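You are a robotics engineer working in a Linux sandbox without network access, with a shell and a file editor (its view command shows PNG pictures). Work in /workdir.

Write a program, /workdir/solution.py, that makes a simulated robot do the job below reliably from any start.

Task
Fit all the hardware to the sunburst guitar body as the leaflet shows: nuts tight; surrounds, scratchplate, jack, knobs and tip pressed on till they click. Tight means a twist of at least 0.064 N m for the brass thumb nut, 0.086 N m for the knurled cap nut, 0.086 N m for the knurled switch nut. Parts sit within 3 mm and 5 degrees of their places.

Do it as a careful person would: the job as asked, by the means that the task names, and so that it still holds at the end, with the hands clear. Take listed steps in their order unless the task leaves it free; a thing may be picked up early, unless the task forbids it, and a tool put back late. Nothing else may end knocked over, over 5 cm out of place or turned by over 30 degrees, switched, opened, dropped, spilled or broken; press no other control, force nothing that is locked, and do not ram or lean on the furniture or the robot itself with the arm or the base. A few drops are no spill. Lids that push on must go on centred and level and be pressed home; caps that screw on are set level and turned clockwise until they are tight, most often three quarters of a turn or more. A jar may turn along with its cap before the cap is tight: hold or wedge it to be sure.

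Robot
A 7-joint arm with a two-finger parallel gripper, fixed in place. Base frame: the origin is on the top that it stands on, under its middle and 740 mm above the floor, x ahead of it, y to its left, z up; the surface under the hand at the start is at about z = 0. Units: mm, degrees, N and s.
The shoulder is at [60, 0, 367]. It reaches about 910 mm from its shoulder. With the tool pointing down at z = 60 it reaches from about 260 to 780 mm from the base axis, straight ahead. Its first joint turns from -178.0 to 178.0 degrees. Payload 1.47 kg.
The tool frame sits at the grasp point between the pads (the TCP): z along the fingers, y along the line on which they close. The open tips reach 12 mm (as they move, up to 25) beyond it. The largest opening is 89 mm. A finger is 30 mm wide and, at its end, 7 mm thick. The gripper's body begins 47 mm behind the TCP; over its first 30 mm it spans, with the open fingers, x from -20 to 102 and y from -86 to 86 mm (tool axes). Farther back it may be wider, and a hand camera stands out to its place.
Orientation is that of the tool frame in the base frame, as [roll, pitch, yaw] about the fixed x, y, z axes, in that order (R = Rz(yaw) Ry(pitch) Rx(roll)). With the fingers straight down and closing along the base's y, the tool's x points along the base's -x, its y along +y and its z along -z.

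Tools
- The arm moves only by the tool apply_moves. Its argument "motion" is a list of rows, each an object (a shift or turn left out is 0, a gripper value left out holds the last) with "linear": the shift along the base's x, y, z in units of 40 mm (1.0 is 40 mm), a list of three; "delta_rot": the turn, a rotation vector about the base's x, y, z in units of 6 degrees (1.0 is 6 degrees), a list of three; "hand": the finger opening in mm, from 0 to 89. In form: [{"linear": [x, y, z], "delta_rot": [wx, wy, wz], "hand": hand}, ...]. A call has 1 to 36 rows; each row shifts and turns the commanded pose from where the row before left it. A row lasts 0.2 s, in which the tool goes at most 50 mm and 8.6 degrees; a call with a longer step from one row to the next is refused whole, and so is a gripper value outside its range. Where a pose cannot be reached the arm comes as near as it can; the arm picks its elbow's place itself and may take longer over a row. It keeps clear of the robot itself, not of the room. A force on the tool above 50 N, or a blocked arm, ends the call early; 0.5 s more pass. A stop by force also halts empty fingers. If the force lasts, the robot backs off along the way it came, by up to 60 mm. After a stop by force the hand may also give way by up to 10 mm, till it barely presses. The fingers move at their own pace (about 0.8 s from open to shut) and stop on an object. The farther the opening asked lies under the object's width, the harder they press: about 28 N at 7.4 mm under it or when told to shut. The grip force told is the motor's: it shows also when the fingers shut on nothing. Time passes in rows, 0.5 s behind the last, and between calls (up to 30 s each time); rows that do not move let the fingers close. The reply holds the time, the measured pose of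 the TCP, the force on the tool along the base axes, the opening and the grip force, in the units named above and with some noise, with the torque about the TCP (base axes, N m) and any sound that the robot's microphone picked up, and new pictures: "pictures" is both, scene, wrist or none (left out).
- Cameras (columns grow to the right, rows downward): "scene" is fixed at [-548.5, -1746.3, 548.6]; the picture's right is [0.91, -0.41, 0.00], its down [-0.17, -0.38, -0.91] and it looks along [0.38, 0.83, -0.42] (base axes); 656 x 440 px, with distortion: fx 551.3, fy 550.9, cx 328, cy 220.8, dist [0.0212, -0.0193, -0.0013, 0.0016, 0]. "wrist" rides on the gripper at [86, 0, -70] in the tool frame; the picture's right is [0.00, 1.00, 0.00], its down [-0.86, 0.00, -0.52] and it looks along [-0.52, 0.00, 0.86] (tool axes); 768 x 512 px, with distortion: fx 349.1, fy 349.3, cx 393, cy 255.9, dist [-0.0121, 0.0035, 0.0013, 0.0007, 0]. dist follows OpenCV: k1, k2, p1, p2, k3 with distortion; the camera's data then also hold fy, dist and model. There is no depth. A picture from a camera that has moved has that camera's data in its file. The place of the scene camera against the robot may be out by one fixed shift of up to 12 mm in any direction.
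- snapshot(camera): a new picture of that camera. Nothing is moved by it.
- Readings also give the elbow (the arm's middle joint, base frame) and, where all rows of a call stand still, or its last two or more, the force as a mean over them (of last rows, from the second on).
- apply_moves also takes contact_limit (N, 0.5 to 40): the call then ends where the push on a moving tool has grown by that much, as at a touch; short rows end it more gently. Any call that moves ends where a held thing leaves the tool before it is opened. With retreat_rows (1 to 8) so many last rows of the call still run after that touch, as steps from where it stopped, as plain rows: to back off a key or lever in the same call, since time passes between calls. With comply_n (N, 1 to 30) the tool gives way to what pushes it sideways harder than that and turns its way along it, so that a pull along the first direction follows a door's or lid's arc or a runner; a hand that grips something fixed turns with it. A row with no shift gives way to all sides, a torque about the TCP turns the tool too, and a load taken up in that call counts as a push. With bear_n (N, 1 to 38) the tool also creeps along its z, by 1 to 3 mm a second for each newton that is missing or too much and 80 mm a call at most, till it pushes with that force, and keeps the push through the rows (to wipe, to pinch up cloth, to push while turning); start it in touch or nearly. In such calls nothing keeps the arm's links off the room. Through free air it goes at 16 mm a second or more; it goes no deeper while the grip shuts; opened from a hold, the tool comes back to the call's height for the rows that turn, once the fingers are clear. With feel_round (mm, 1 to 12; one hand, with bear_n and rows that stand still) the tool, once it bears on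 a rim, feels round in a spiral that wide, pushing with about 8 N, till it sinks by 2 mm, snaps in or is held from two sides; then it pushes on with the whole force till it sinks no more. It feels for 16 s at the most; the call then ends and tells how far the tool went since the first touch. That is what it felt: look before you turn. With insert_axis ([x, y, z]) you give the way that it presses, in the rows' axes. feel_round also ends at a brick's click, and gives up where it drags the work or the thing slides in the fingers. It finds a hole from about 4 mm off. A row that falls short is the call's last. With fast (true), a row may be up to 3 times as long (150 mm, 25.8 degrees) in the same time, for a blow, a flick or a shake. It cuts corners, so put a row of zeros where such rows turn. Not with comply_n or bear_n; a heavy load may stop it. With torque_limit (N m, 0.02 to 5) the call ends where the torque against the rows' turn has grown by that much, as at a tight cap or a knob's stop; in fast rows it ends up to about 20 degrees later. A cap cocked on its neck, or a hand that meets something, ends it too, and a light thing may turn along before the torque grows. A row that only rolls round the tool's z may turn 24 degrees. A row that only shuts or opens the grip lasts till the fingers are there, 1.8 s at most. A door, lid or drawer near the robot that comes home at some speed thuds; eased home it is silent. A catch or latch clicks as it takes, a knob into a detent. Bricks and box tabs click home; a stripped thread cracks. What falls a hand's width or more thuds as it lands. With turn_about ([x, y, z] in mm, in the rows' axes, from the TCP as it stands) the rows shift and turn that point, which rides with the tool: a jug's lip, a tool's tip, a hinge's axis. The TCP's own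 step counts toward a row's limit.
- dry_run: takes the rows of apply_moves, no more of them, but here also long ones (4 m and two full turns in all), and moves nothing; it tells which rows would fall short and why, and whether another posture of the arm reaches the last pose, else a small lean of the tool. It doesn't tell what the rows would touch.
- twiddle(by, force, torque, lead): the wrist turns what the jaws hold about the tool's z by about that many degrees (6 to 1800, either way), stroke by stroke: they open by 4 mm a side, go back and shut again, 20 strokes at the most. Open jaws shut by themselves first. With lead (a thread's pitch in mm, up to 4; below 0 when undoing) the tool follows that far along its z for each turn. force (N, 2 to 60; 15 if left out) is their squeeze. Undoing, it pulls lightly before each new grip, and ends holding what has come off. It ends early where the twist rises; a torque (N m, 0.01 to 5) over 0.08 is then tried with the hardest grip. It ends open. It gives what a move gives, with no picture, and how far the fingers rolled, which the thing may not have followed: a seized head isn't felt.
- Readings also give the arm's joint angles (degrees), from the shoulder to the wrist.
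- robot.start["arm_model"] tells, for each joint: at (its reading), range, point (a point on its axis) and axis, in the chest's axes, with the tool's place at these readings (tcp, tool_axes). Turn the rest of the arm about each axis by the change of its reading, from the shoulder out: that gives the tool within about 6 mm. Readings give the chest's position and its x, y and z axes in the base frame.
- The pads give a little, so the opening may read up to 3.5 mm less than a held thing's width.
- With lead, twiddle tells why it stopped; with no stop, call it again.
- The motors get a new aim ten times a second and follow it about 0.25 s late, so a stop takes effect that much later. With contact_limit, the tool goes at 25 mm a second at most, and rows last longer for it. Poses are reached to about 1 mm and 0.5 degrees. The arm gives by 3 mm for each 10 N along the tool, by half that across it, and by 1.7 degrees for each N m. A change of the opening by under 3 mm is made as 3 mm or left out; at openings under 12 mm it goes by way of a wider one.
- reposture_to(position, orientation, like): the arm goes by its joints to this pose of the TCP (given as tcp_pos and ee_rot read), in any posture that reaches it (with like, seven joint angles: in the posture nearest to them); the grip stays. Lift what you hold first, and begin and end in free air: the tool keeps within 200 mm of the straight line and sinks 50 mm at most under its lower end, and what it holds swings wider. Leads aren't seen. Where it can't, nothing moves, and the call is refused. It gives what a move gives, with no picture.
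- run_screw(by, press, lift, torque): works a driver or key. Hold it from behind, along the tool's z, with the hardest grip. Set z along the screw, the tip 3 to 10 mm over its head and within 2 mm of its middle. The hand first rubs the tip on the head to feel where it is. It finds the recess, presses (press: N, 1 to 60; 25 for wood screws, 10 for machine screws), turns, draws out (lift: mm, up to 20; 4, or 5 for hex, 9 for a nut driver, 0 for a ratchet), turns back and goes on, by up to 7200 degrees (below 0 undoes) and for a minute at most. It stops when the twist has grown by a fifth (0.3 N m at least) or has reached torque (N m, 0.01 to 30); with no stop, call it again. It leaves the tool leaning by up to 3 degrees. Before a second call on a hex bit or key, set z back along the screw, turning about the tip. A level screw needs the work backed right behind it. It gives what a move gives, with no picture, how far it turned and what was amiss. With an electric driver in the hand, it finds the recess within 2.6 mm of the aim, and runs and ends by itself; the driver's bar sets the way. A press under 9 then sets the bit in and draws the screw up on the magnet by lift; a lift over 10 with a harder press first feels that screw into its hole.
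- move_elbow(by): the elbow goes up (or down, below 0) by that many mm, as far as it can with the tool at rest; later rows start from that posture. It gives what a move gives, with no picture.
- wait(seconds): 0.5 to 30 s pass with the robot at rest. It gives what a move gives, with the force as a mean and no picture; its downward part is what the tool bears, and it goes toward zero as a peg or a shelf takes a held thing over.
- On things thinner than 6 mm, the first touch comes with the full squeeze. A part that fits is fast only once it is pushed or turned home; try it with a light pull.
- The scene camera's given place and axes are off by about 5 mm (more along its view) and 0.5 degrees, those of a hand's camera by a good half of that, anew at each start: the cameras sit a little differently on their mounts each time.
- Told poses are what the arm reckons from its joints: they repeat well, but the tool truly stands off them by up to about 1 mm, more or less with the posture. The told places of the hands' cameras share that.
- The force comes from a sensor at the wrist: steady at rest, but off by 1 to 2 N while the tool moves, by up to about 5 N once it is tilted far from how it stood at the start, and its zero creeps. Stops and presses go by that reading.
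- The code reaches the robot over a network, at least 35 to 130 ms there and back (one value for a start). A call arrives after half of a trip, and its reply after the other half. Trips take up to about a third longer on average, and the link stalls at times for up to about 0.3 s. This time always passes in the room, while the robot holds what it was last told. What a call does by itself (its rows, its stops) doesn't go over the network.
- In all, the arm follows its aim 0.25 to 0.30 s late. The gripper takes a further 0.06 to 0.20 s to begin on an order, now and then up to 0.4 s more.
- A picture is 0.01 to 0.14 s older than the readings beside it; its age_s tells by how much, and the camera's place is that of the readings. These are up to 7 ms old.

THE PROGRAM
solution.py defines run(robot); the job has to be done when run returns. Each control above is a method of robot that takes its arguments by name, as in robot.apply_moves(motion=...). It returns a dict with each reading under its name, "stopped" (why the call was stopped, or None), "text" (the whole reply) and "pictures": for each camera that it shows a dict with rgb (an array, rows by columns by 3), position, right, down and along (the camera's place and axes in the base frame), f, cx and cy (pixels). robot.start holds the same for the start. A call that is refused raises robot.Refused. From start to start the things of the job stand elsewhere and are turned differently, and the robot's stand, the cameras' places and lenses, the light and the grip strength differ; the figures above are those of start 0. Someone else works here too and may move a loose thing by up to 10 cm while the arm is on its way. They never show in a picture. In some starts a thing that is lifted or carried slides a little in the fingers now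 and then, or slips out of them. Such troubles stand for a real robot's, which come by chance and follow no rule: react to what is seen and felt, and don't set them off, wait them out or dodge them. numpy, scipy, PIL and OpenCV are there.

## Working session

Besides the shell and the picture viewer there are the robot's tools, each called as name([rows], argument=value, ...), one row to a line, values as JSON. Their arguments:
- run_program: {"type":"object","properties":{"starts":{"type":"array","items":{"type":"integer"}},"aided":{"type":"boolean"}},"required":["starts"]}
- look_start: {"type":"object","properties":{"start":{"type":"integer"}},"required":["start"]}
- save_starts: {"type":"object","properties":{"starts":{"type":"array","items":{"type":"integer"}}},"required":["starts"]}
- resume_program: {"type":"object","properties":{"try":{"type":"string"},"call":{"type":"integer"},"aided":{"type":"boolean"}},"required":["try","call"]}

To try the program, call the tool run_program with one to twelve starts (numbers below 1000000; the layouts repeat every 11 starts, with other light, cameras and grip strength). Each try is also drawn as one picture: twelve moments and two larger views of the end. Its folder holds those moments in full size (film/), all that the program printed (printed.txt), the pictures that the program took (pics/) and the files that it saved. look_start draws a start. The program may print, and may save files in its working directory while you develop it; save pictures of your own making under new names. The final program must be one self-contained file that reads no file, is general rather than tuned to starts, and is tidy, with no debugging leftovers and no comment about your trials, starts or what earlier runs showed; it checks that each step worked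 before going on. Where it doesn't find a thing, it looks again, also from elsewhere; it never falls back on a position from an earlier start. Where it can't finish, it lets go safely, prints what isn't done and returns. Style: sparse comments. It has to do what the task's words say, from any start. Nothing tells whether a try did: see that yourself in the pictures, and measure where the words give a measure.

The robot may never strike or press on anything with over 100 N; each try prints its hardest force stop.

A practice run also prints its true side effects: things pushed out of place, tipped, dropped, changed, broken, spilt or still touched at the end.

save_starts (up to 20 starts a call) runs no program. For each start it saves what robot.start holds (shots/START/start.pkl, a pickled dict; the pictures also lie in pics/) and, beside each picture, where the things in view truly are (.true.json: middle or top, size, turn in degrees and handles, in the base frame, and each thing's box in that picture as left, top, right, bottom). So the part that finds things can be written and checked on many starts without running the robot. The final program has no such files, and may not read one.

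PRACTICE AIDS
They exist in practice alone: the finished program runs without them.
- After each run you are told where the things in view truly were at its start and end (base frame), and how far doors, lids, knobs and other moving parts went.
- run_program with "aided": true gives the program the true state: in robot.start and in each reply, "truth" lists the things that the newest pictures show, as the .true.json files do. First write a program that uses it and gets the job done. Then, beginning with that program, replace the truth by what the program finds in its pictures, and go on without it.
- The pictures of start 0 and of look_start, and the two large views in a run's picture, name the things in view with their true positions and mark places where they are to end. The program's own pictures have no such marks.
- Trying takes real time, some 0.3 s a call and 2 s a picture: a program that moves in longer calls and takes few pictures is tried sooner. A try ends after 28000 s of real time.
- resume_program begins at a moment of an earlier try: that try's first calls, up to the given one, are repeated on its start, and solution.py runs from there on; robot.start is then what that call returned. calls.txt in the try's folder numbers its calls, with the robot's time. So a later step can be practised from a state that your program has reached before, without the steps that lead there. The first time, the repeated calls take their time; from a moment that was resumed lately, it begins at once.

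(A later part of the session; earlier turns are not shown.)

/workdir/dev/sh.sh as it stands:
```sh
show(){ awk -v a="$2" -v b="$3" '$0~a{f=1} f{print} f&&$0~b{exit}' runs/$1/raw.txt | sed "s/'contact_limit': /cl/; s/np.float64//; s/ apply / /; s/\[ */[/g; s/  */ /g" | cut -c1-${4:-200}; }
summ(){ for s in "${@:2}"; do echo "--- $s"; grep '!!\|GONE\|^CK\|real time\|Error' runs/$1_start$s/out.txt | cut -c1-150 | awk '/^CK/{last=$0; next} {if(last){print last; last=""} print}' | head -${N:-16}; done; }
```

```bash
cd /workdir; . dev/sh.sh; grep -n "twidd" runs/038_start75/raw.txt | head -40 | cut -c1-260; cat dev/x14.py; cat dev/x10.py; cat dev/ed.py
```

```text
115:107 t214 twidd 0   {'by': 74.85992866445224, 'force': 15, 'lead': 0.7, 'torque': 0.1} -> [-43.7  35.6  33.2] [179.9  -0.5   0.3] F [0. 0. 0.] Mz -0.01 w 29.6 fingers rolled: 75.0 ; strokes: 2 [ 87  13  -5 154   2  13  80]
117:109 t226 twidd 0   {'by': 150.36062680714087, 'force': 15, 'lead': 0.7, 'torque': 0.1} -> [-44.2  35.2  27.8] [180.    0.2   0.2] F [ 0.2  0.  -0.1] Mz 0.0 w 29.6 fingers rolled: 150.0 ; strokes: 2 [ 79  14   2 154  -2  12  82]
119:111 t239 twidd 0   {'by': 150.16027774004993, 'force': 15, 'lead': 0.7, 'torque': 0.1} -> [-43.9  35.6  27.8] [-179.9    0.     0.4] F [-0.1  0.   0.1] Mz 0.01 w 29.6 fingers rolled: 150.0 ; strokes: 2 [ 77  14   3 154  -4  12  84]
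121:113 t252 twidd 0   {'by': 150.06062680714086, 'force': 15, 'lead': 0.7, 'torque': 0.1} -> [-44.4  34.8  27.7] [-180.     0.     0.2] F [-0.1 -0.1  0.2] Mz 0.0 w 29.6 fingers rolled: 150.0 ; strokes: 2 [ 74  14   6 154  -7  12  86]
123:115 t265 twidd 0   {'by': 150.2602777400499, 'force': 15, 'lead': 0.7, 'torque': 0.1} -> [-43.3  35.1  27.1] [180.   -0.1   0.2] F [ 0.2 -0.4  0.3] Mz 0.0 w 29.2 fingers rolled: 150.0 ; strokes: 2 [ 73  14   6 154  -8  12  87]
125:117 t277 twidd 0   {'by': 150.36062680714087, 'force': 15, 'lead': 0.7, 'torque': 0.1} -> [-43.9  35.1  27.4] [-180.     0.1    0.2] F [ 0.1 -0.1  0. ] Mz 0.0 w 29.2 fingers rolled: 150.0 ; strokes: 2 [ 72  14   8 154  -8  12  87]
127:119 t290 twidd 0   {'by': 150.15905600363698, 'force': 15, 'lead': 0.7, 'torque': 0.1} -> [-44.3  34.9  27.1] [-179.9    0.     0.1] F [ 0.   0.  -0.4] Mz 0.01 w 29.2 fingers rolled: 150.0 ; strokes: 2 [ 72  14   8 154  -9  12  88]
129:121 t302 twidd 0   {'by': 150.36062680714087, 'force': 15, 'lead': 0.7, 'torque': 0.1} -> [-43.7  35.4  26.9] [-179.9    0.     0.3] F [0.1 0.  0.2] Mz 0.0 w 29.6 fingers rolled: 150.0 ; strokes: 2 [ 71  15   8 154 -10  12  88]
131:123 t315 twidd 0   {'by': 149.85923052389057, 'force': 15, 'lead': 0.7, 'torque': 0.1} -> [-44.   34.9  28.2] [180.   -0.1   0.3] F [-0.1 -0.2  0.2] Mz -0.01 w 30.8 fingers rolled: 150.0 ; strokes: 2 [ 71  14   9 154 -10  12  89]
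133:125 t328 twidd 0   {'by': 150.16062680714083, 'force': 15, 'lead': 0.7, 'torque': 0.1} -> [-44.1  35.   27.8] [179.9   0.    0.3] F [ 0.  -0.1  0. ] Mz 0.01 w 30.8 fingers rolled: 150.0 ; strokes: 2 [ 70  14   9 153 -10  13  89]
135:127 t340 twidd 0   {'by': 149.96062680714084, 'force': 15, 'lead': 0.7, 'torque': 0.1} -> [-43.7  35.3  28.1] [-179.9    0.     0.4] F [-0.1  0.2  0.1] Mz 0.01 w 30.4 fingers rolled: 150.0 ; strokes: 2 [ 70  14   9 154 -10  12  89]
137:129 t353 twidd 0   {'by': 150.36062680714087, 'force': 15, 'lead': 0.7, 'torque': 0.1} -> [-43.9  35.   27.8] [-179.9    0.1    0. ] F [-0.1  0.3  0.1] Mz -0.01 w 29.2 fingers rolled: 150.0 ; strokes: 2 [ 70  14   9 154 -10  12  89]
139:131 t365 twidd 0   {'by': 150.36062680714087, 'force': 15, 'lead': 0.7, 'torque': 0.1} -> [-44.   35.2  27.4] [179.8  -0.1   0.3] F [0. 0. 0.] Mz 0.0 w 29.6 fingers rolled: 150.0 ; strokes: 2 [ 70  15   9 153 -11  13  89]
141:133 t378 twidd 0   {'by': 150.16027774004993, 'force': 15, 'lead': 0.7, 'torque': 0.1} -> [-43.4  35.2  27. ] [179.7   0.    0.2] F [-0.2  0.2  0. ] Mz -0.01 w 30.8 fingers rolled: 150.0 ; strokes: 2 [ 70  15   9 153 -11  13  89]
143:135 t398 twidd 0   {'by': 150.06115040405564, 'force': 15, 'lead': 0.7, 'torque': 0.1} -> [-43.8  34.6  28.5] [-179.7   -0.4   73.8] F [0.  0.3 0.3] Mz 0.01 w 30.4 fingers rolled: 105.0 ; strokes: 3 ; stopped: the twist at the wrist rose to the torque aske
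145:137 t413 twidd 0   {'by': 149.86062680714087, 'force': 15, 'lead': 0.7, 'torque': 0.1} -> [-43.7  34.9  29. ] [180.   -0.1 146.6] F [0.2 0.1 0.3] Mz 0.0 w 29.2 fingers rolled: 1.0 ; strokes: 2 ; stopped: the twist at the wrist rose to the torque asked for 
217:197 t520 twidd 0   {'by': 74.8354709225311, 'force': 15, 'lead': 0.7, 'torque': 0.1} -> [-42.6 -38.1  32.5] [-180.    -0.1   15.8] F [0.  0.5 0. ] Mz -0.01 w 29.2 fingers rolled: 75.0 ; strokes: 2 [ 89   7   1 165  -1   8  75]
219:199 t532 twidd 0   {'by': 150.03651812114555, 'force': 15, 'lead': 0.7, 'torque': 0.1} -> [-44.3 -39.8  27.2] [180.   -0.1  15.4] F [0.  0.1 0.1] Mz 0.0 w 29.2 fingers rolled: 150.0 ; strokes: 2 [ 82   8   6 164  -8   7  81]
221:201 t545 twidd 0   {'by': 150.2358199901537, 'force': 15, 'lead': 0.7, 'torque': 0.1} -> [-44.2 -39.3  27.2] [179.9  -0.1  15.4] F [0.1 0.  0.3] Mz -0.01 w 29.6 fingers rolled: 150.0 ; strokes: 2 [ 80   8   8 164 -10   7  82]
223:203 t557 twidd 0   {'by': 150.33616905564963, 'force': 15, 'lead': 0.7, 'torque': 0.1} -> [-43.9 -38.2  27.9] [179.9   0.1  15.1] F [0.3 0.2 0.3] Mz -0.02 w 29.6 fingers rolled: 150.0 ; strokes: 2 [ 75   9  12 164 -12   8  84]
225:205 t570 twidd 0   {'by': 150.33407463609137, 'force': 15, 'lead': 0.7, 'torque': 0.1} -> [-43.9 -38.9  28.9] [-179.8    0.    15.1] F [0.  0.  0.1] Mz -0.01 w 29.6 fingers rolled: 150.0 ; strokes: 2 [ 74   8  13 164 -13   8  84]
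227:207 t582 twidd 0   {'by': 150.03564545873485, 'force': 15, 'lead': 0.7, 'torque': 0.1} -> [-42.8 -39.2  26.3] [180.   -0.1  15.5] F [0.2 0.3 0. ] Mz 0.0 w 29.2 fingers rolled: 150.0 ; strokes: 2 [ 74   9  12 164 -15   7  85]
229:209 t595 twidd 0   {'by': 150.1361690556496, 'force': 15, 'lead': 0.7, 'torque': 0.1} -> [-43.7 -38.7  27.7] [-180.     0.    15.2] F [0.  0.  0.2] Mz -0.01 w 29.2 fingers rolled: 150.0 ; strokes: 2 [ 73   9  13 164 -15   8  86]
231:211 t608 twidd 0   {'by': 150.1361690556496, 'force': 15, 'lead': 0.7, 'torque': 0.1} -> [-43.8 -39.1  28. ] [-180.     0.1   15.5] F [-0.3 -0.1  0.3] Mz -0.01 w 29.2 fingers rolled: 150.0 ; strokes: 2 [ 72   9  14 164 -15   8  85]
233:213 t620 twidd 0   {'by': 150.13651812114557, 'force': 15, 'lead': 0.7, 'torque': 0.1} -> [-43.7 -39.   27.4] [-179.8    0.    15.4] F [-0.4  0.2  0.3] Mz -0.02 w 29.6 fingers rolled: 150.0 ; strokes: 2 [ 73   9  13 164 -15   7  86]
235:215 t633 twidd 0   {'by': 150.1361690556496, 'force': 15, 'lead': 0.7, 'torque': 0.1} -> [-43.8 -38.9  26.9] [-180.    -0.2   15.3] F [-0.4  0.3  0.3] Mz -0.01 w 29.6 fingers rolled: 150.0 ; strokes: 2 [ 73   9  13 164 -16   7  87]
237:217 t646 twidd 0   {'by': 150.13581999015366, 'force': 15, 'lead': 0.7, 'torque': 0.1} -> [-43.9 -38.9  29.3] [-180.     0.    15.3] F [-0.2  0.4  0.4] Mz -0.01 w 30.8 fingers rolled: 150.0 ; strokes: 2 [ 71   8  15 164 -15   8  86]
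239:219 t658 twidd 0   {'by': 150.23686718876814, 'force': 15, 'lead': 0.7, 'torque': 0.1} -> [-43.5 -38.6  27.7] [-179.9   -0.1   15.1] F [0.1 0.2 0.4] Mz -0.02 w 29.6 fingers rolled: 150.0 ; strokes: 2 [ 72   9  14 164 -16   7  87]
241:221 t671 twidd 0   {'by': 150.33599452263581, 'force': 15, 'lead': 0.7, 'torque': 0.1} -> [-44.4 -40.1  27.2] [-180.     0.2   15.5] F [0.3 0.3 0.5] Mz -0.02 w 29.2 fingers rolled: 150.0 ; strokes: 2 [ 71   9  15 164 -16   8  86]
243:223 t684 twidd 0   {'by': 149.9358199885587, 'force': 15, 'lead': 0.7, 'torque': 0.1} -> [-43.9 -39.8  26.7] [-179.9    0.    15.4] F [0.1 0.  0.2] Mz -0.01 w 30.4 fingers rolled: 150.0 ; strokes: 2 [ 72   9  14 164 -16   7  87]
245:225 t703 twidd 0   {'by': 150.1361690556496, 'force': 15, 'lead': 0.7, 'torque': 0.1} -> [-39.4 -44.6  28.3] [179.8  -0.2  81. ] F [-0.1  0.1  0.1] Mz -0.01 w 30.0 fingers rolled: 105.0 ; strokes: 3 ; stopped: the twist at the wrist rose to the torque aske
247:227 t716 twidd 0   {'by': 150.23773998038405, 'force': 15, 'lead': 0.7, 'torque': 0.1} -> [-40.7 -47.6  25.4] [-179.9   -0.1  163.4] F [0.  0.6 0.4] Mz -0.02 w 28.4  stopped: the force on the tool passed its limit at 130 N (the readings are from after the 
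249:229 t729 twidd 0   {'by': 149.83756540908536, 'force': 15, 'lead': 0.7, 'torque': 0.1} -> [-39.9 -47.9  25.1] [-179.9   -0.2  162.6] F [-0.1  0.3  0.3] Mz -0.03 w 29.2  fingers rolled: 1.0 ; strokes: 2 ; stopped: the twist at the wrist rose to the torque a
251:231 t741 twidd 0   {'by': 150.3386126332182, 'force': 15, 'lead': 0.7, 'torque': 0.1} -> [-39.5 -47.   25.1] [-179.7   -0.1  162.8] F [0.1 0.2 0.3] Mz -0.01 w 29.2  fingers rolled: 1.0 ; strokes: 2 ; stopped: the twist at the wrist rose to the torque asked
337:301 t902 twidd 0   {'by': 75.03126733374961, 'force': 15, 'lead': 0.7, 'torque': 0.1} -> [-45.3 -37.9  30.7] [-180.    -0.4   90.4] F [-0.1  0.2  0.3] Mz -0.01 w 29.2  fingers rolled: 1.0 ; strokes: 2 ; stopped: the twist at the wrist rose to the torque as
339:303 t916 twidd 0   {'by': 150.13109280392578, 'force': 15, 'lead': 0.7, 'torque': 0.1} -> [-42.6 -38.   26.8] [179.9   0.2 164.7] F [-0.5  0.3  0.6] Mz -0.01 w 29.2  fingers rolled: 1.0 ; strokes: 2 ; stopped: the twist at the wrist rose to the torque aske
506:441 t1167 twidd 0   {'by': 30.269273860847278, 'force': 15, 'lead': 1, 'torque': 0.125} -> [-89.7  40.7  50.6] [-180.     0.    17.7] F [-0.7 -0.1 -0.1] Mz -0.02 w 27.6  fingers rolled: 30.0 ; strokes: 1 [ 86  13   2 148  -1  19  72]
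508:443 t1179 twidd 0   {'by': 149.96909932783348, 'force': 15, 'lead': 1, 'torque': 0.125} -> [-90.5  39.1  43.2] [-180.    -0.1   17.5] F [-0.9 -0.2 -0.1] Mz -0.01 w 26.4  fingers rolled: 150.0 ; strokes: 2 [ 78  15  10 148  -8  18  78]
510:445 t1192 twidd 0   {'by': 149.9696229311282, 'force': 15, 'lead': 1, 'torque': 0.125} -> [-89.5  40.2  43.4] [-179.8   -0.1   17.5] F [-0.8 -0.1  0. ] Mz -0.03 w 27.6  fingers rolled: 150.0 ; strokes: 2 [ 73  15  14 148 -12  18  80]
512:447 t1204 twidd 0   {'by': 150.27014653282788, 'force': 15, 'lead': 1, 'torque': 0.125} -> [-90.2  39.3  42.9] [-179.7   -0.4   17.3] F [-0.9 -0.2  0. ] Mz -0.02 w 27.6  fingers rolled: 150.0 ; strokes: 2 [ 73  15  14 148 -13  17  81]
import random
RNG = random.Random(START)
def inject(j):
    a = j.arm; left = {}; busy = [0]
    def wrap_call(f):
        def g(*p, **k):
            r = f(*p, **k); n = len(j.fitted)
            if j.held and r and not busy[0] and n < len(SEATS) and j.held.kind is SEATS[n].kind and a.pose.p[2] > 70 and a.width > j.held.kind.band.width - 5:
                left.setdefault(n, RNG.randint(1, 6)); left[n] -= 1
                if left[n] == 0:
                    busy[0] = 1; here = a.pose; w = j.held.kind.band.width; d = turn(Z, RNG.uniform(0, 360)) @ X
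                    there = Pose(here.p + d * RNG.uniform(5, 30) + Z * 10, turn(turn(Z, RNG.uniform(0, 360)) @ X, RNG.uniform(10, 32)) @ here.R)
                    if j.hand_gap(there, w + 20, j.bulk()) < 15 or j.leeway(a.joints, [there]) < 0: there = here.shifted(Z * 4)
                    rows = a.rows(here, [there]); rows[-1]['hand'] = min(w + 20, 89)
                    a.read(a.robot.apply_moves(motion=rows + [{}])); a.hand(w - 8); a.move(here); a.stalls += 1
                    say('  INJECTED drop', j.held.kind.name, j.frame.local(here.p), a.width); busy[0] = 0
                    return False
            return r
        return g
    a.jump, a.move = wrap_call(a.jump), wrap_call(a.move)
    j.find_guitar(); j.take_stock()
    while len(j.fitted) < len(SEATS):
        try: j.persist(j.fit_next)
        except GiveUp as e:
            say('  !! SKIP', e); j.let_go(); j.fitted.append(SEATS[len(j.fitted)])
if START in (47, 53): Job.work = inject; SEATS[:] = SEATS[:10]; MAXT[0] = 3700
elif START in (49, 52): Job.work = inject; SEATS[:] = [SEATS[2]] + SEATS[10:]; MAXT[0] = 3700
run = guarded(run)
run = guarded(run)
def sub(p, a, b, new):
    p='/workdir/src/'+p; s=open(p).read(); i=s.index(a); j=s.index(b,i) if b else len(s); open(p,'w').write(s[:i]+new+s[j:])
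def rep(p, a, b):
    p='/workdir/src/'+p; s=open(p).read(); assert a in s, a; open(p,'w').write(s.replace(a,b))
```

```bash
cd /workdir; . dev/sh.sh; for s in 76; do grep -n "twidd" runs/038_start$s/raw.txt | sed "s/np.float64//; s/  */ /g; s/{'by'[^}]*}//" | sed -n '12,18p;32,50p' | cut -c1-280; done
```

```text
160:149 t392 twidd 0  -> [-43.6 37.2 26.6] [-179.9 0. 14.8] F [-0.2 -0.9 -0.6] Mz -0.02 w 30.4 fingers rolled: 150.0 ; strokes: 2 [ 73 18 12 147 -14 15 83]
162:151 t405 twidd 0  -> [-44.5 35.7 29.1] [-180. -0.1 15.3] F [-0.2 -0.8 -0.7] Mz -0.02 w 30.7 fingers rolled: 150.0 ; strokes: 2 [ 72 18 13 147 -15 16 83]
164:153 t417 twidd 0  -> [-43.7 36.6 26.5] [-179.9 0.1 15. ] F [-0.1 -0.7 -0.8] Mz -0.01 w 30.7 fingers rolled: 150.0 ; strokes: 2 [ 72 18 12 147 -14 15 83]
166:155 t437 twidd 0  -> [-43.9 36.6 27.7] [-179.9 0. 82.6] F [-0.2 -0.8 -0.8] Mz -0.01 w 30.4 fingers rolled: 111.0 ; strokes: 3 ; stopped: the twist at the wrist rose to the torque asked for [ 57 20 25 146 -29 18 26]
168:157 t451 twidd 0  -> [-44.2 36.2 27.7] [179.9 0.2 161.1] F [-0.3 -1. -0.8] Mz -0.01 w 30.7 fingers rolled: 1.0 ; strokes: 2 ; stopped: the twist at the wrist rose to the torque asked for [ 41 25 39 144 -45 22 -40]
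239:216 t554 twidd 0  -> [-43.4 -37.2 32.6] [180. 0.1 15.5] F [-0.3 -0.7 -0.8] Mz 0.0 w 29.6 fingers rolled: 75.0 ; strokes: 2 [ 97 11 0 158 1 12 80]
241:218 t566 twidd 0  -> [-43.8 -38. 26.9] [-179.8 0.1 15.3] F [-0.4 -0.6 -0.7] Mz -0.01 w 29.6 fingers rolled: 150.0 ; strokes: 2 [ 88 12 6 158 -6 10 85]
269:246 t750 twidd 0  -> [-43.1 -37.5 27.4] [-179.8 -0.2 154.7] F [-0.2 -0.8 -0.7] Mz -0.01 w 30.4 fingers rolled: 1.0 ; strokes: 2 ; stopped: the twist at the wrist rose to the torque asked for [ 46 18 40 154 -45 16 -26]
415:366 t941 twidd 0  -> [-90.3 40.7 50.6] [-179.9 0. 15.1] F [ 0.1 -0.2 -0.3] Mz -0.01 w 28.1 fingers rolled: 30.0 ; strokes: 1 [ 97 17 -5 141 4 22 74]
417:368 t953 twidd 0  -> [-90. 40.5 43. ] [180. 0. 15.3] F [-0.1 -0.3 -0.6] Mz -0.01 w 27.5 fingers rolled: 150.0 ; strokes: 2 [ 87 19 4 141 -4 21 79]
419:370 t966 twidd 0  -> [-89.7 41. 42.6] [-179.8 0.1 15.1] F [ 0.1 -0.1 -0.6] Mz -0.01 w 26.4 fingers rolled: 150.0 ; strokes: 2 [ 80 19 10 141 -9 21 83]
421:372 t978 twidd 0  -> [-90. 40.6 42.3] [-179.8 -0.1 15.2] F [ 0. -0.3 -0.7] Mz -0.01 w 26.4 fingers rolled: 150.0 ; strokes: 2 [ 79 19 11 141 -10 20 84]
423:374 t991 twidd 0  -> [-90.2 40.7 42.3] [179.9 0. 15.4] F [ 0. -0.5 -0.9] Mz -0.01 w 27.5 fingers rolled: 150.0 ; strokes: 2 [ 78 19 12 140 -11 21 84]
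425:376 t1021 twidd 0  -> [-89.8 40.5 41.3] [-179.9 0. 68.3] F [-0.2 -0.1 -0.9] Mz -0.01 w 27.5 fingers rolled: 150.0 ; strokes: 4 [ 66 21 23 140 -22 22 39]
427:378 t1032 twidd 0  -> [-90. 41. 42.1] [179.8 0. 15.4] F [-0.2 -0.3 -0.8] Mz -0.01 w 27.5 fingers rolled: 150.0 ; strokes: 2 [ 76 20 14 140 -13 21 86]
429:380 t1044 twidd 0  -> [-90.2 40.5 43.2] [179.9 0.2 15.3] F [ 0.1 -0.2 -0.8] Mz -0.01 w 27.5 fingers rolled: 150.0 ; strokes: 2 [ 76 19 14 140 -13 22 86]
431:382 t1057 twidd 0  -> [-90.5 40.3 42.8] [-179.9 -0.1 15.1] F [ 0.1 -0.2 -0.9] Mz -0.02 w 27.5 fingers rolled: 150.0 ; strokes: 2 [ 76 19 14 140 -13 21 86]
433:384 t1069 twidd 0  -> [-89.8 41.2 42.4] [179.9 0. 15.2] F [ 0. 0. -0.9] Mz -0.01 w 28.1 fingers rolled: 150.0 ; strokes: 2 [ 75 20 15 140 -14 21 86]
435:386 t1082 twidd 0  -> [-90.3 40.3 42.1] [-180. 0.2 15.2] F [ 0.2 -0.1 -0.8] Mz -0.01 w 28.1 fingers rolled: 150.0 ; strokes: 2 [ 75 20 15 140 -13 21 86]
437:388 t1094 twidd 0  -> [-89.7 41. 43.6] [-180. 0. 15.4] F [ 0.3 0. -1.1] Mz -0.01 w 28.1 fingers rolled: 150.0 ; strokes: 2 [ 74 19 15 140 -14 22 86]
439:390 t1107 twidd 0  -> [-90.5 40.5 43.2] [179.8 0.1 15.2] F [ 0.1 0. -1.1] Mz -0.02 w 27.5 fingers rolled: 150.0 ; strokes: 2 [ 74 20 16 140 -14 22 87]
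441:392 t1119 twidd 0  -> [-90.3 40.5 43.1] [-179.9 0.2 15.1] F [ 0.3 0. -0.9] Mz -0.01 w 27.5 fingers rolled: 150.0 ; strokes: 2 [ 74 19 16 140 -14 21 86]
443:394 t1138 twidd 0  -> [-90.2 40.9 42.3] [179.9 -0.3 67.8] F [ 0. -0.3 -0.9] Mz -0.03 w 27.5 fingers rolled: 83.0 ; strokes: 3 ; stopped: the twist at the wrist rose to the torque asked for [ 64 21 25 140 -24 22 42]
445:396 t1152 twidd 0  -> [-90.5 40.3 42. ] [179.9 0. 164.1] F [ 0.4 0. -1.1] Mz -0.02 w 28.1 fingers rolled: 0.0 ; strokes: 2 ; stopped: the twist at the wrist rose to the torque asked for [ 44 27 43 138 -42 28 -42]
491:432 t1213 twidd 0  -> [-89.9 -41.5 50. ] [-180. 0.1 30.3] F [ 0.3 -0.3 -0.8] Mz -0.03 w 28.1 fingers rolled: 30.0 ; strokes: 1 [ 94 11 6 151 -4 18 73]
493:434 t1226 twidd 0  -> [-89.6 -41.2 42.2] [-179.9 0.1 30.5] F [ 0.6 -0.1 -0.9] Mz -0.02 w 27.5 fingers rolled: 150.0 ; strokes: 2 [ 86 13 14 151 -10 16 78]
```

```bash
cd /workdir; . dev/sh.sh; show 038_start82 '## == tip' 'xxxx' 210 | grep -v "dry_run\|repos" | awk '/aim/{c++} c>=2' | head -48; for s in 76 77 78 79 81 75; do echo $s; show 038_start$s '## == tip' 'xxxx' 210 | grep "bear_n\|insert\|press\|gap" | head -6 | cut -c1-200; done
```

```text
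## aim v327 held [-0.5 0.1 30.8] t0.4 s0.43 [true-est [-0.4 0.6 -0.1] t0] body [0.1 -0.4] 1.02 s0.57
1711 t3737 3 [0.3 0.1 -10.6] {cl6} -> [147.8 78.2 59.3] [-179.8 0.2 46.4] F [0. -0.8 0.5] Mz 0.01 w 12.0 [44 11 2 149 -1 21 1]
1712 t3739 9 [0.3 0.1 -16. ] {cl4.0} -> [147.7 78.6 53.5] [-179.8 0.2 46.4] F [-0.8 -1.3 2.1] Mz 0.01 w 12.0 stopped in row 7: CONTACT [44 12 2 149 -1 20 1]
1713 t3749 3 {'bear_n': 8, 'feel_round': 4, 'insert_axis': [0, 0, -1]} -> [147.2 77.3 49.8] [179.3 -1. 45.7] F [-0.2 -1.9 1.2] Mz 0.02 w 12.0 the tool went since the first touch: [-1.5, -0.7, -2.6] ; stopped in
## insert off [-0.8 -1.3 5. ] F[-0.3 -0.9 7.7] clicks 8
1714 t3750 1 0.0 -> [147.2 77.3 49.8] [179.3 -1. 45.6] F [-1.2 -2. 1. ] Mz 0.02 w 12.0 [46 12 2 150 -4 17 5]
1715 t3755 24 {'bear_n': 13} -> [147.5 78.1 48.2] [179.1 -1.1 45.7] F [-4.8 -4.4 11.5] Mz 0.02 w 12.0 [44 13 3 150 -5 17 6]
1716 t3757 1 20.6 -> [147.5 78.1 48.2] [179.1 -1.2 45.7] F [-0.4 -0.8 0.8] Mz 0.01 w 20.8 [44 13 3 150 -5 16 6]
1717 t3759 11 [0. 0. 50.7] {cl8} -> [146.8 77.7 94. ] [179.1 -1.2 45.7] F [-0.1 -1. 0.8] Mz 0.0 w 20.8 [43 4 4 150 -3 25 4]
1718 t3761 1 0.0 -> [146.8 77.7 94. ] [179.1 -1.2 45.7] F [0. -1. 0.7] Mz 0.01 w 0.0 [43 4 4 150 -3 25 4]
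1720 t3764 10 [-0.6 0.6 -46.4] {cl6.0} -> [146.9 77.8 64.2] [-180. -0.1 45.7] F [0.1 -0.8 0.5] Mz 0.01 w 0.0 [43 10 4 149 -2 21 3]
1721 t3766 6 [0.9 -0.6 -11.9] {cl4.0} -> [147.1 77.9 59.7] [-180. 0. 46.] F [-0.2 -0.7 1.1] Mz 0.02 w 0.0 stopped in row 5: CONTACT [43 10 4 149 -2 20 3]
1722 t3768 16 [0. 0. -12.4] {cl(14.9)} -> [147.1 78. 59.7] [-180. 0.1 46. ] F [-0.6 -1.5 2.5] Mz 0.01 w 0.0 stopped in row 9: CONTACT [43 11 4 149 -2 21 3]
1723 t3771 21 [0. 0. -16.8] {cl(24.5)} -> [147.1 78.5 59.7] [-180. 0.1 46. ] F [-0.6 -1.7 3.2] Mz 0.01 w 0.0 stopped in row 14: CONTACT [43 11 4 149 -2 21 3]
1724 t3774 11 [0. 0. 50.6] {cl8} -> [146.8 77.9 110.3] [-180. 0. 46.] F [-0.3 -0.6 0.4] Mz 0.01 w 0.0 [42 1 5 149 0 30 1]
## press clicks 8 stages [(4, 35.4, 8), (15, 35.4, 8), (24, 35.4, 8)]
1725 t3775 1 {'pictures': 'wrist'} -> [146.8 77.6 110. ] [-180. 0. 46.] F [-0.4 -0.6 0.4] Mz 0.01 w 0.0 [42 1 5 149 0 30 1]
1726 t3777 1 89.0 -> [147.2 77.5 109.9] [-180. 0. 46.] F [-0.4 -0.7 0.4] Mz 0.01 w 88.9 [42 1 5 149 0 30 1]
1728 t3779 1 {'pictures': 'wrist'} -> [156.7 83.3 84.4] [-180. 8.9 -12.8] F [0. -1.4 0.2] Mz -0.01 w 88.9 [41 9 2 143 13 33 45]
1731 t3783 1 {'pictures': 'wrist'} -> [147.8 88.5 84.9] [179.8 8.8 46.9] F [0.1 -1.2 0.1] Mz -0.01 w 88.9 [47 11 0 139 0 39 0]
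1734 t3786 1 {'pictures': 'wrist'} -> [139.1 83.3 84.9] [179.9 8.8 107. ] F [0.2 -0.6 0.3] Mz 0.01 w 88.9 [52 9 -1 143 -13 33 -44]
## gap v331 4.7 [true-est [-0.2 0.2 4.5] t3]
1735 t3788 1 20.6 -> [139.1 83.3 84.8] [179.9 8.8 107. ] F [0.2 -0.7 0.4] Mz 0.01 w 20.3 [52 9 -1 143 -13 33 -44]
1737 t3792 9 [-0.4 0.2 -40.6] {cl6.0} -> [148.4 78.8 58.8] [180. -0.1 46.2] F [0.1 -0.8 0.3] Mz 0.0 w 20.3 [50 11 -3 149 2 20 0]
1738 t3794 5 [-0.4 -0.2 -9.4] {cl4.0} -> [147.5 78. 49.3] [180. -0.1 46.2] F [0. -0.7 0.7] Mz 0.01 w 20.3 [50 13 -3 149 2 18 0]
## regrip 4.7
1739 t3795 1 0.0 -> [147.7 78.1 49.3] [180. 0.1 46. ] F [-2.3 0.4 1.1] Mz 0.01 w 12.0 [50 13 -3 149 2 19 0]
1740 t3800 24 {'bear_n': 13} -> [147.8 78.1 48.5] [179.9 0.2 46.1] F [-4.7 -4.7 13.8] Mz 0.02 w 12.0 [48 13 0 149 0 19 1]
1741 t3802 1 20.6 -> [147.8 78. 48.4] [179.9 0.1 46.1] F [-0.3 -0.7 0.4] Mz 0.01 w 20.8 [48 13 0 149 0 18 1]
1742 t3805 11 [0. 0. 50.5] {cl8} -> [147.8 77.9 94.4] [179.9 0.1 46.1] F [-0.5 -0.1 0.4] Mz 0.0 w 20.8 [47 4 0 149 0 27 1]
1743 t3806 1 0.0 -> [147.8 78.1 94.4] [179.9 0.1 46.1] F [-0.2 -0.3 0.3] Mz 0.01 w 0.0 [47 4 0 149 0 27 1]
1745 t3809 10 [-0.2 -0.3 -46.2] {cl6.0} -> [147.8 78.1 64.3] [179.9 0.1 46.1] F [-0.1 -0.5 0.6] Mz 0.0 w 0.0 [47 10 0 149 0 22 1]
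1746 t3811 7 [0.1 -0.2 -12. ] {cl4.0} -> [147.8 78.2 59.6] [-180. 0. 46.2] F [-0.2 -1.8 1.4] Mz 0.01 w 0.0 stopped in row 5: CONTACT [47 11 0 149 0 20 1]
1747 t3813 16 [0. 0. -12.4] {cl(14.6)} -> [147.8 78.6 59.6] [-180. 0. 46.2] F [-0.8 -2. 2.3] Mz 0.0 w 0.0 stopped in row 9: CONTACT [47 11 0 149 0 20 1]
1748 t3817 21 [0. 0. -16.8] {cl(24.7)} -> [148.1 79.1 59.4] [-180. 0. 46.2] F [-0.8 -1.8 2.5] Mz 0.01 w 0.0 stopped in row 15: CONTACT [46 11 1 149 0 20 1]
1749 t3820 11 [0. 0. 50.9] {cl8} -> [147.7 78.1 109. ] [-179.9 0. 46.2] F [-0.4 -0.7 0.2] Mz 0.0 w 0.0 [46 1 1 149 0 30 1]
## press clicks 8 stages [(4, 35.3, 8), (15, 35.3, 8), (25, 35.1, 8)]
1750 t3821 1 {'pictures': 'wrist'} -> [147.8 78. 108.8] [-180. 0. 46.2] F [-0.4 -0.6 0.2] Mz 0.0 w 0.0 [46 1 1 149 0 30 1]
1751 t3822 1 89.0 -> [147.8 78. 109.9] [-180. 0. 46.2] F [-0.3 -0.4 0.2] Mz 0.0 w 88.9 [46 1 1 149 0 30 1]
1753 t3825 1 {'pictures': 'wrist'} -> [157.1 83.2 84.5] [179.9 8.7 -12.8] F [0.1 -1.4 0.3] Mz -0.02 w 88.9 [45 9 -1 143 13 34 45]
1756 t3828 1 {'pictures': 'wrist'} -> [148.2 88.2 84.5] [179.9 8.8 47.1] F [-0.4 -1. 0.4] Mz 0.0 w 88.9 [48 11 -1 139 0 39 0]
1759 t3832 1 {'pictures': 'wrist'} -> [138.8 83.5 84.6] [179.9 8.9 107.2] F [0.2 -1.1 0.6] Mz 0.0 w 88.9 [51 9 0 143 -14 34 -44]
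## gap v335 4.3 [true-est [-0.2 0.1 4.5] t2]
1760 t3834 1 20.6 -> [138.8 83.5 84.5] [179.9 8.9 107.2] F [0.1 -0.8 0.5] Mz 0.01 w 20.8 [51 9 0 143 -14 34 -44]
1762 t3838 9 [-0.7 0.3 -41.1] {cl6.0} -> [147.7 78. 57.8] [-180. 0.1 46.1] F [-0.3 -0.6 0.2] Mz 0.01 w 20.8 [50 11 -2 149 1 20 0]
1763 t3839 5 [0.6 -0.2 -8.7] {cl4.0} -> [147.7 78. 49.6] [-180. 0. 46.1] F [-0.2 -1. 0.6] Mz 0.0 w 20.8 [50 13 -2 149 2 19 0]
## regrip 4.3
1764 t3841 1 0.0 -> [147.7 78.1 49.7] [-180. 0. 46.1] F [0.1 -1.2 0.9] Mz 0.0 w 12.0 [50 13 -2 149 1 19 0]
76
1405 t3104 3 {'bear_n': 8, 'feel_round': 4, 'insert_axis': [0, 0, -1]} -> [147.7 78.2 46.8] [179.6 -0.8 59.8] F [1.2 0.1 -0.4] Mz 0.0 w 11.9 the tool went since the first touch: [-0.3, 0.1, -1.0] ; st
## insert off [-0.3 -0.1 3.4] F[-0.3 -2.1 6.8] clicks 8
1407 t3111 24 {'bear_n': 13} -> [147.7 79.1 41.9] [179.5 -0.7 59.9] F [-1.4 -4.3 11.3] Mz 0.04 w 11.9 heard: snap [50 8 5 159 -6 12 1]
## gap v216 -1.1 [true-est [-0.4 0.3 0.5] t0]
77
1105 t2693 3 {'bear_n': 8, 'feel_round': 4, 'insert_axis': [0, 0, -1]} -> [148. 78.3 48.1] [-179.5 -0.2 2.6] F [0.9 0.3 0.3] Mz 0.02 w 12.0 the tool went since the first touch: [-0.1, -0.3, -1.7] ; st
## insert off [0.4 -0.5 4.4] F[0. -0.8 7.6] clicks 8
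1107 t2699 24 {'bear_n': 13} -> [148.1 78.8 44.1] [-179.3 -0.3 2.5] F [-3.9 0.8 11.7] Mz 0.03 w 11.6 [-15 12 9 151 -4 16 -4]
## gap v208 1.0 [true-est [-0.8 0.3 1.5] t4]
78
1245 t3005 3 {'bear_n': 8, 'feel_round': 4, 'insert_axis': [0, 0, -1]} -> [148. 77.8 47.7] [-179.2 -0.7 0.6] F [-0.1 0.9 -1.5] Mz 0.02 w 11.9 the tool went since the first touch: [-0.5, -0.5, -1.7] ; 
## insert off [0.4 -0.4 4.5] F[-1.8 0.3 5.9] clicks 8
1247 t3011 24 {'bear_n': 13} -> [147.8 78.5 40.5] [-179.3 -0.9 0.9] F [-5. 0. 13.3] Mz 0.06 w 11.5 heard: snap [2 7 2 162 3 10 0]
## gap v243 -0.5 [true-est [-0.5 0.5 0.5] t0]
79
1131 t2763 3 {'bear_n': 8, 'feel_round': 4, 'insert_axis': [0, 0, -1]} -> [147.7 77.9 47.3] [179.6 -0.6 14.2] F [-1. -1.3 -0.3] Mz 0.03 w 11.6 the tool went since the first touch: [-0.4, 0.4, -2.0] ; 
## insert off [-0.1 -0.7 3.5] F[-2. -1.3 6.8] clicks 8
1133 t2769 24 {'bear_n': 13} -> [147.7 79.5 40.1] [179.5 -0.9 14.5] F [-3.2 -3. 11.2] Mz 0.07 w 11.6 heard: snap [20 14 -1 149 -1 16 6]
## gap v202 -0.2 [true-est [0. -0.5 0.5] t0]
81
1464 t3420 3 {'bear_n': 8, 'feel_round': 4, 'insert_axis': [0, 0, -1]} -> [146.9 77.5 50.6] [179.6 -0.3 60.3] F [1.1 -0.2 1.1] Mz 0.0 w 11.5 the tool went since the first touch: [0.1, 0.8, -6.1] ; sto
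## insert off [-1. 0.7 5.7] F[-0.1 0.1 8.6] clicks 8
1466 t3426 24 {'bear_n': 13} -> [147. 78.2 45.4] [179.5 -0.3 60.6] F [-2.4 -1.9 12.5] Mz 0.04 w 11.5 heard: snap [47 8 7 158 -6 14 -2]
## gap v261 -0.8 [true-est [-1.4 0.3 0.5] t0]
75
1515 t3588 3 {'bear_n': 8, 'feel_round': 4, 'insert_axis': [0, 0, -1]} -> [148.6 76.7 48.9] [-179.5 -1.1 65.3] F [-2. -0.6 1.2] Mz -0.02 w 11.6 the tool went since the first touch: [0.1, -1.1, -2.2] ;
## insert off [1. -0.8 5.1] F[-2. -2.2 8.1] clicks 8
1517 t3594 24 {'bear_n': 13} -> [148.3 77.6 46.9] [-179.3 -0.8 65.1] F [-3.7 -4.5 12.4] Mz 0.02 w 11.6 [51 8 8 158 -1 14 -5]
## press clicks 8 stages [(4, 35.5, 8), (15, 35.1, 8), (24, 35.2, 8)]
## gap v270 4.4 [true-est [0.5 -1.2 4.5] t0]
1540 t3638 24 {'bear_n': 13} -> [147.2 77.6 47.8] [179.9 -0.1 65. ] F [-0.3 -3.1 11.6] Mz 0.01 w 11.6 [58 8 1 157 -1 15 -4]
```

```bash
cd /workdir; grep -n "def " src/f_bench.py src/d_search.py src/b_vision.py; sed -n '/def look_at/,$p' src/f_bench.py; sed -n '/def check_grip/,/def /p;/def lose/,/def /p;/def mounted/,/def /p;/def cloud/,/def /p' src/f_bench.py; sed -n '/^def polish/,/^def /p;/^def nearest_views/,/^def /p' src/d_search.py; sed -n '/^def fit/,/^def /p' src/b_vision.py
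```

```text
src/f_bench.py:6:def easel(x0, x1):
src/f_bench.py:12:def lead(u, bulge):
src/f_bench.py:20:def hollowed(skin):
src/f_bench.py:37:def mast_gap(links):
src/f_bench.py:41:def ring(side, radius, z):
src/f_bench.py:48:    def __init__(self, arm):
src/f_bench.py:53:    def settle(self, body):
src/f_bench.py:57:    def mounted(self):
src/f_bench.py:61:    def things(self, without=None):
src/f_bench.py:64:    def cloud(self, point, radius, without=None, body=None):
src/f_bench.py:71:    def bulk(self):
src/f_bench.py:77:    def sunk(self, part):
src/f_bench.py:83:    def check_grip(self):
src/f_bench.py:88:    def lose(self):
src/f_bench.py:93:    def holding(self, part):
src/f_bench.py:101:    def wall_gap(self, points):
src/f_bench.py:107:    def hand_gaps(self, pose, width, *clouds):
src/f_bench.py:119:    def hand_gap(self, pose, width, cloud, floor=30.):
src/f_bench.py:122:    def easel_gap(self, pose, width):
src/f_bench.py:126:    def arm_gap(self, links):
src/f_bench.py:135:    def leeway(self, joints, poses, most_bend=176):
src/f_bench.py:145:    def stance(self, *poses):
src/f_bench.py:158:    def swing_check(self):
src/f_bench.py:166:        def stage(joints):
src/f_bench.py:170:        def clear(start, end):
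src/f_bench.py:183:    def waypoints(self, *ends):
src/f_bench.py:201:    def route(self, goal, joints, refused):
src/f_bench.py:205:        def length(a, b):
src/f_bench.py:228:    def cross(self, joints, pose):
src/f_bench.py:243:    def follow(self, goal, joints):
src/f_bench.py:260:    def retrace(self, cramped):
src/f_bench.py:268:    def twisted(self):
src/f_bench.py:271:    def untwist(self):
src/f_bench.py:281:    def travel(self, goal, joints=None):
src/f_bench.py:295:    def in_sight(self, eye, target):
src/f_bench.py:301:    def look_at(self, target, distance, wishes, unlike=()):
src/f_bench.py:312:    def look_round(self, target, distance, rolls, slant=30):
src/d_search.py:9:    def __init__(self, kind, pose, shape=None):
src/d_search.py:14:    def centre(self):
src/d_search.py:18:    def skin(self):
src/d_search.py:22:    def foot(self):
src/d_search.py:26:def nearest_views(views, point, count=4):
src/d_search.py:31:def cues(points, views, white):
src/d_search.py:45:def off_colour(part, views, white, fallen=()):
src/d_search.py:59:def overlap(a, b):
src/d_search.py:72:    def __init__(self, views, frame, x_range, y_range, tallest, supports=9):
src/d_search.py:81:        def spread(values):
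src/d_search.py:105:    def cells(self, points):
src/d_search.py:108:    def erase(self, thing):
src/d_search.py:115:    def bar(self, outline, outside=False):
src/d_search.py:119:    def blots(self, cloud, count):
src/d_search.py:131:    def respond(self, shape, R):
src/d_search.py:145:    def propose(self, shape, turns, count):
src/d_search.py:163:def turns(kind, tilt):
src/d_search.py:169:def refine(part, views, loose, spans=(5, 4, 3, 2, 2), others=()):
src/d_search.py:180:def polish(part, views, fallen=False):
src/d_search.py:207:def recognise(part, views):
src/d_search.py:216:def tell_faces(part, views):
src/d_search.py:221:    def marked(guess):
src/d_search.py:233:def orient(battery, views, white):
src/d_search.py:242:def appraise(part, views, white, fallen):
src/d_search.py:249:def scan(relief, views, white, wanted, fallen, known, floor, sunk):
src/d_search.py:253:    def free(part, most):
src/d_search.py:256:    def borne(part):
src/b_vision.py:11:def reach(width):
src/b_vision.py:16:def finger_blocks(width):
src/b_vision.py:30:    def __init__(self, picture, width, mount):
src/b_vision.py:43:    def calibrate(self, mount, mask=True):
src/b_vision.py:54:    def project(self, points):
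src/b_vision.py:64:    def clearance(self, pixels):
src/b_vision.py:69:    def scale(self, point):
src/b_vision.py:73:    def sample(self, pixels, image=None):
src/b_vision.py:78:    def outline(self, shape, pose, others=()):
src/b_vision.py:97:    def match(self, pixels, normals, span):
src/b_vision.py:121:def fit(shape, pose, views, spans=(6, 4, 3, 2, 2), free=np.eye(6), others=(), stiffness=(0.05,) * 6):
    def look_at(self, target, distance, wishes, unlike=()):
        """A picture of the target from the first of the wished (roll, slant) pairs that the arm can take."""
        cloud = self.bulk()
        for roll, slant in wishes:
            pose = viewpoint(target, distance, azimuth(target) + roll, slant)
            eye = pose(View.NOMINAL.p)
            if (all(angle(eye - target, view.pose.p - target) > 22 for view in unlike) and self.easel_gap(pose, self.arm.width) > 35
                    and self.hand_gap(pose, self.arm.width, cloud) > 20 and self.in_sight(eye, target) and self.travel(pose)):
                return self.arm.look()
        return None

    def look_round(self, target, distance, rolls, slant=30):
        """Pictures of the target from several sides, as near to these as the arm can get."""
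        views = []
        for roll in rolls:
            wishes = sorted(itertools.product(range(-165, 166, 15), range(10, 61, 10)),
                            key=lambda wish: abs(wrap(wish[0] - roll)) + 2 * abs(wish[1] - slant))
            view = self.look_at(target, distance, wishes, views) or self.look_at(target, distance + 90, wishes, views)
            views += [view] * bool(view)
        return views
    def mounted(self):
        """What stands on the guitar, in its frame."""
        return FIXTURES + [(seat.kind.shape, seat.place) for seat in self.fitted]

    def things(self, without=None):
    def cloud(self, point, radius, without=None, body=None):
        """Points on everything near that point."""
        body = body or self.body
        cloud = np.vstack([self.fixed, self.frame(MAT_SKIN), body(BODY_SKIN)] + [thing.skin for thing in self.things(without)]
                          + [body(pose(shape.skin)) for shape, pose in self.mounted()])
        return cloud[np.linalg.norm((cloud - point)[:, :2], axis=1) < radius]

    def bulk(self):
    def check_grip(self):
        if self.held and self.arm.width < self.held.kind.band.width - 5:
            self.lose()
            raise Setback('the part has left the fingers')

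    def lose(self):
    def lose(self):
        self.fallen.append(self.held.kind.upright)
        self.lost, self.held = self.arm.pose(self.held.centre), None

    @contextlib.contextmanager
    def holding(self, part):
def nearest_views(views, point, count=4):
    seeing = [view for view in views if view.clearance(view.project(point)) > 8 * view.scale(point)]
    return sorted(seeing, key=lambda view: norm(view.pose.p - point))[:count]


def cues(points, views, white):
def polish(part, views, fallen=False):
    """Fits a part afresh from many starts. It counts as level unless a tilt fits clearly better; a long one only after a fall."""
    kind, centre = part.kind, part.centre
    if kind.period:
        R, sight = turn(Z, part.pose.yaw), unit(np.mean([view.pose.p for view in views], 0) - centre)
        length = R[:, kind.long_axis]
        slopes = [(heading(length) + side, tilt) for side in range(0, 360, 90) for tilt in (12, 27)] + [(heading(part.pose.axis), part.pose.tilt)]
        ways = [(R, step * sign, False) for step in (4 * R @ X, 5 * R @ Y, 9 * length, 4 * sight) for sign in (1, -1)]
        ways += [(R @ turn(Z, spin), 0, False) for spin in range(0, kind.period, 180)]
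        ways += [(turn(turn(Z, side) @ Y, tilt) @ R, 0, True) for side, tilt in slopes if fallen]
    else:
        slopes = [(heading(part.pose.axis), part.pose.tilt)]
        for tilt in kind.slants(fallen):
            slopes += [(0, tilt)] if tilt % 180 == 0 else itertools.product(range(0, 360, 30 if 45 < tilt < 135 else 60), (tilt - 8, tilt + 7))
        ways = [(turn(Z, side) @ turn(Y, tilt), 0, 1 < tilt < 179) for side, tilt in slopes]
    guesses = []
    for loose, count in ((False, 3), (True, 6)):
        starts = [Part(kind, Pose(centre + step - R @ part.shape.centre, R)) for R, step, free in ways if free == loose]
        starts = sorted((refine(start, views, loose, (8, 6, 4)) for start in starts), key=lambda guess: -guess.score)
        guesses += [(refine(guess, views, loose, (4, 3, 2, 2)), loose) for guess in starts[:count]]
    best = max(guesses, key=lambda guess: guess[0].score * (guess[0].foot > -2.5 or 0.7)
               * (7 < guess[0].pose.tilt < 173 if guess[1] else 1.12))[0]
    if not kind.period:
        best.pose.R = turn(Z, heading(best.pose.axis)) @ turn(Y, best.pose.tilt)
    return best


def recognise(part, views):
def fit(shape, pose, views, spans=(6, 4, 3, 2, 2), free=np.eye(6), others=(), stiffness=(0.05,) * 6):
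    """Moves a shape till its edges lie on those in the pictures; returns the pose and the share of edges found."""
    start, score = pose, 0.
    for span in spans:
        rows, errors, weights, total = [], [], [], 1e-6
        for view in views:
            points, pixels, normals, weight = view.outline(shape, pose, others)
            if len(points) < 4:
                continue
            offsets, worth = view.match(pixels, normals, span)
            q = view.pose.local(points)
            slope = np.c_[normals, -(normals * q[:, :2]).sum(1) / q[:, 2]] * view.focal[0] / q[:, 2:]
            slope = slope @ view.pose.R.T
            rows.append(np.c_[slope, np.radians(np.cross(points - pose.p, slope))])
            errors.append(offsets)
            weights.append(weight * worth)
            total += weight.sum()
        if not rows:
            return pose, 0.
        rows, errors, weights = np.vstack(rows) @ free.T, np.concatenate(errors), np.concatenate(weights)
        gone = free @ np.r_[pose.p - start.p, rotvec(pose.R @ start.R.T)]
        spring = np.abs(free) @ np.asarray(stiffness, float)
        step = np.zeros(len(free))
        for _ in range(4):
            w = weights / (1 + ((errors - rows @ step) / (0.3 * span)) ** 2)
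            step = np.linalg.solve(rows.T @ (rows * w[:, None]) + np.diag(spring + 0.3), rows.T @ (w * errors) - spring * gone)
        score = float((weights * np.exp(-0.5 * ((errors - rows @ step) / 0.8) ** 2)).sum() / total)
        pose = pose.nudged(step @ free)
    return pose, score
```

```bash
cd /workdir; for s in 74 83; do grep -n "black knob\|!!" runs/038_start$s/out.txt | tail -24 | head -16 | cut -c1-170; done
```

```text
193:== black knob
194:  inspect v203 black knob  [255.6 324.1   7.5] t0 s0.70 [true-est [ 3.3 -4.8  0.5] t0]
195:  !! take t2794 v204: the black knob is no longer there
197:== black knob
198:  inspect v207 black knob  [255.  325.1   7.5] t0 s0.74 [true-est [ 4.  -5.8  0.5] t0]
199:  !! take t2833 v208: the black knob is no longer there
201:== black knob
202:  inspect v211 black knob  [255.  325.3   7.5] t0 s0.74 [true-est [ 4.  -6.   0.5] t0]
203:  !! take t2874 v212: the black knob is no longer there
205:== black knob
206:  inspect v215 black knob  [255.8 324.    7.5] t0 s0.70 [true-est [ 3.1 -4.7  0.5] t0]
207:  !! take t2916 v216: the black knob is no longer there
209:== black knob
210:  inspect v219 black knob  [255.6 324.5   7.5] t0 s0.71 [true-est [ 3.4 -5.2  0.5] t0]
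211:  !! take t2956 v220: the black knob is no longer there
213:== black knob
214:== black knob
215:  inspect v259 black knob  [279.5 331.2  12.8] t142 s0.58 [true-est [ 0.3  2.2 -0.8] t90]
216:  !! take t3076 v260: the black knob is no longer there
218:== black knob
219:  inspect v263 black knob  [279.9 330.8  12.8] t142 s0.57 [true-est [-0.1  2.6 -0.8] t90]
220:  !! take t3112 v264: the black knob is no longer there
222:== black knob
223:  inspect v267 black knob  [279.9 331.1  12.8] t142 s0.57 [true-est [-0.   2.3 -0.8] t90]
224:  !! take t3150 v268: the black knob is no longer there
226:== black knob
227:  inspect v271 black knob  [279.9 330.7  12.9] t142 s0.56 [true-est [-0.   2.7 -0.9] t90]
228:  !! take t3190 v272: the black knob is no longer there
230:== black knob
231:  inspect v276 black knob  [279.8 331.1  12.9] t142 s0.56 [true-est [ 0.1  2.3 -0.9] t90]
232:  !! take t3230 v277: the black knob is no longer there
234:== black knob
```

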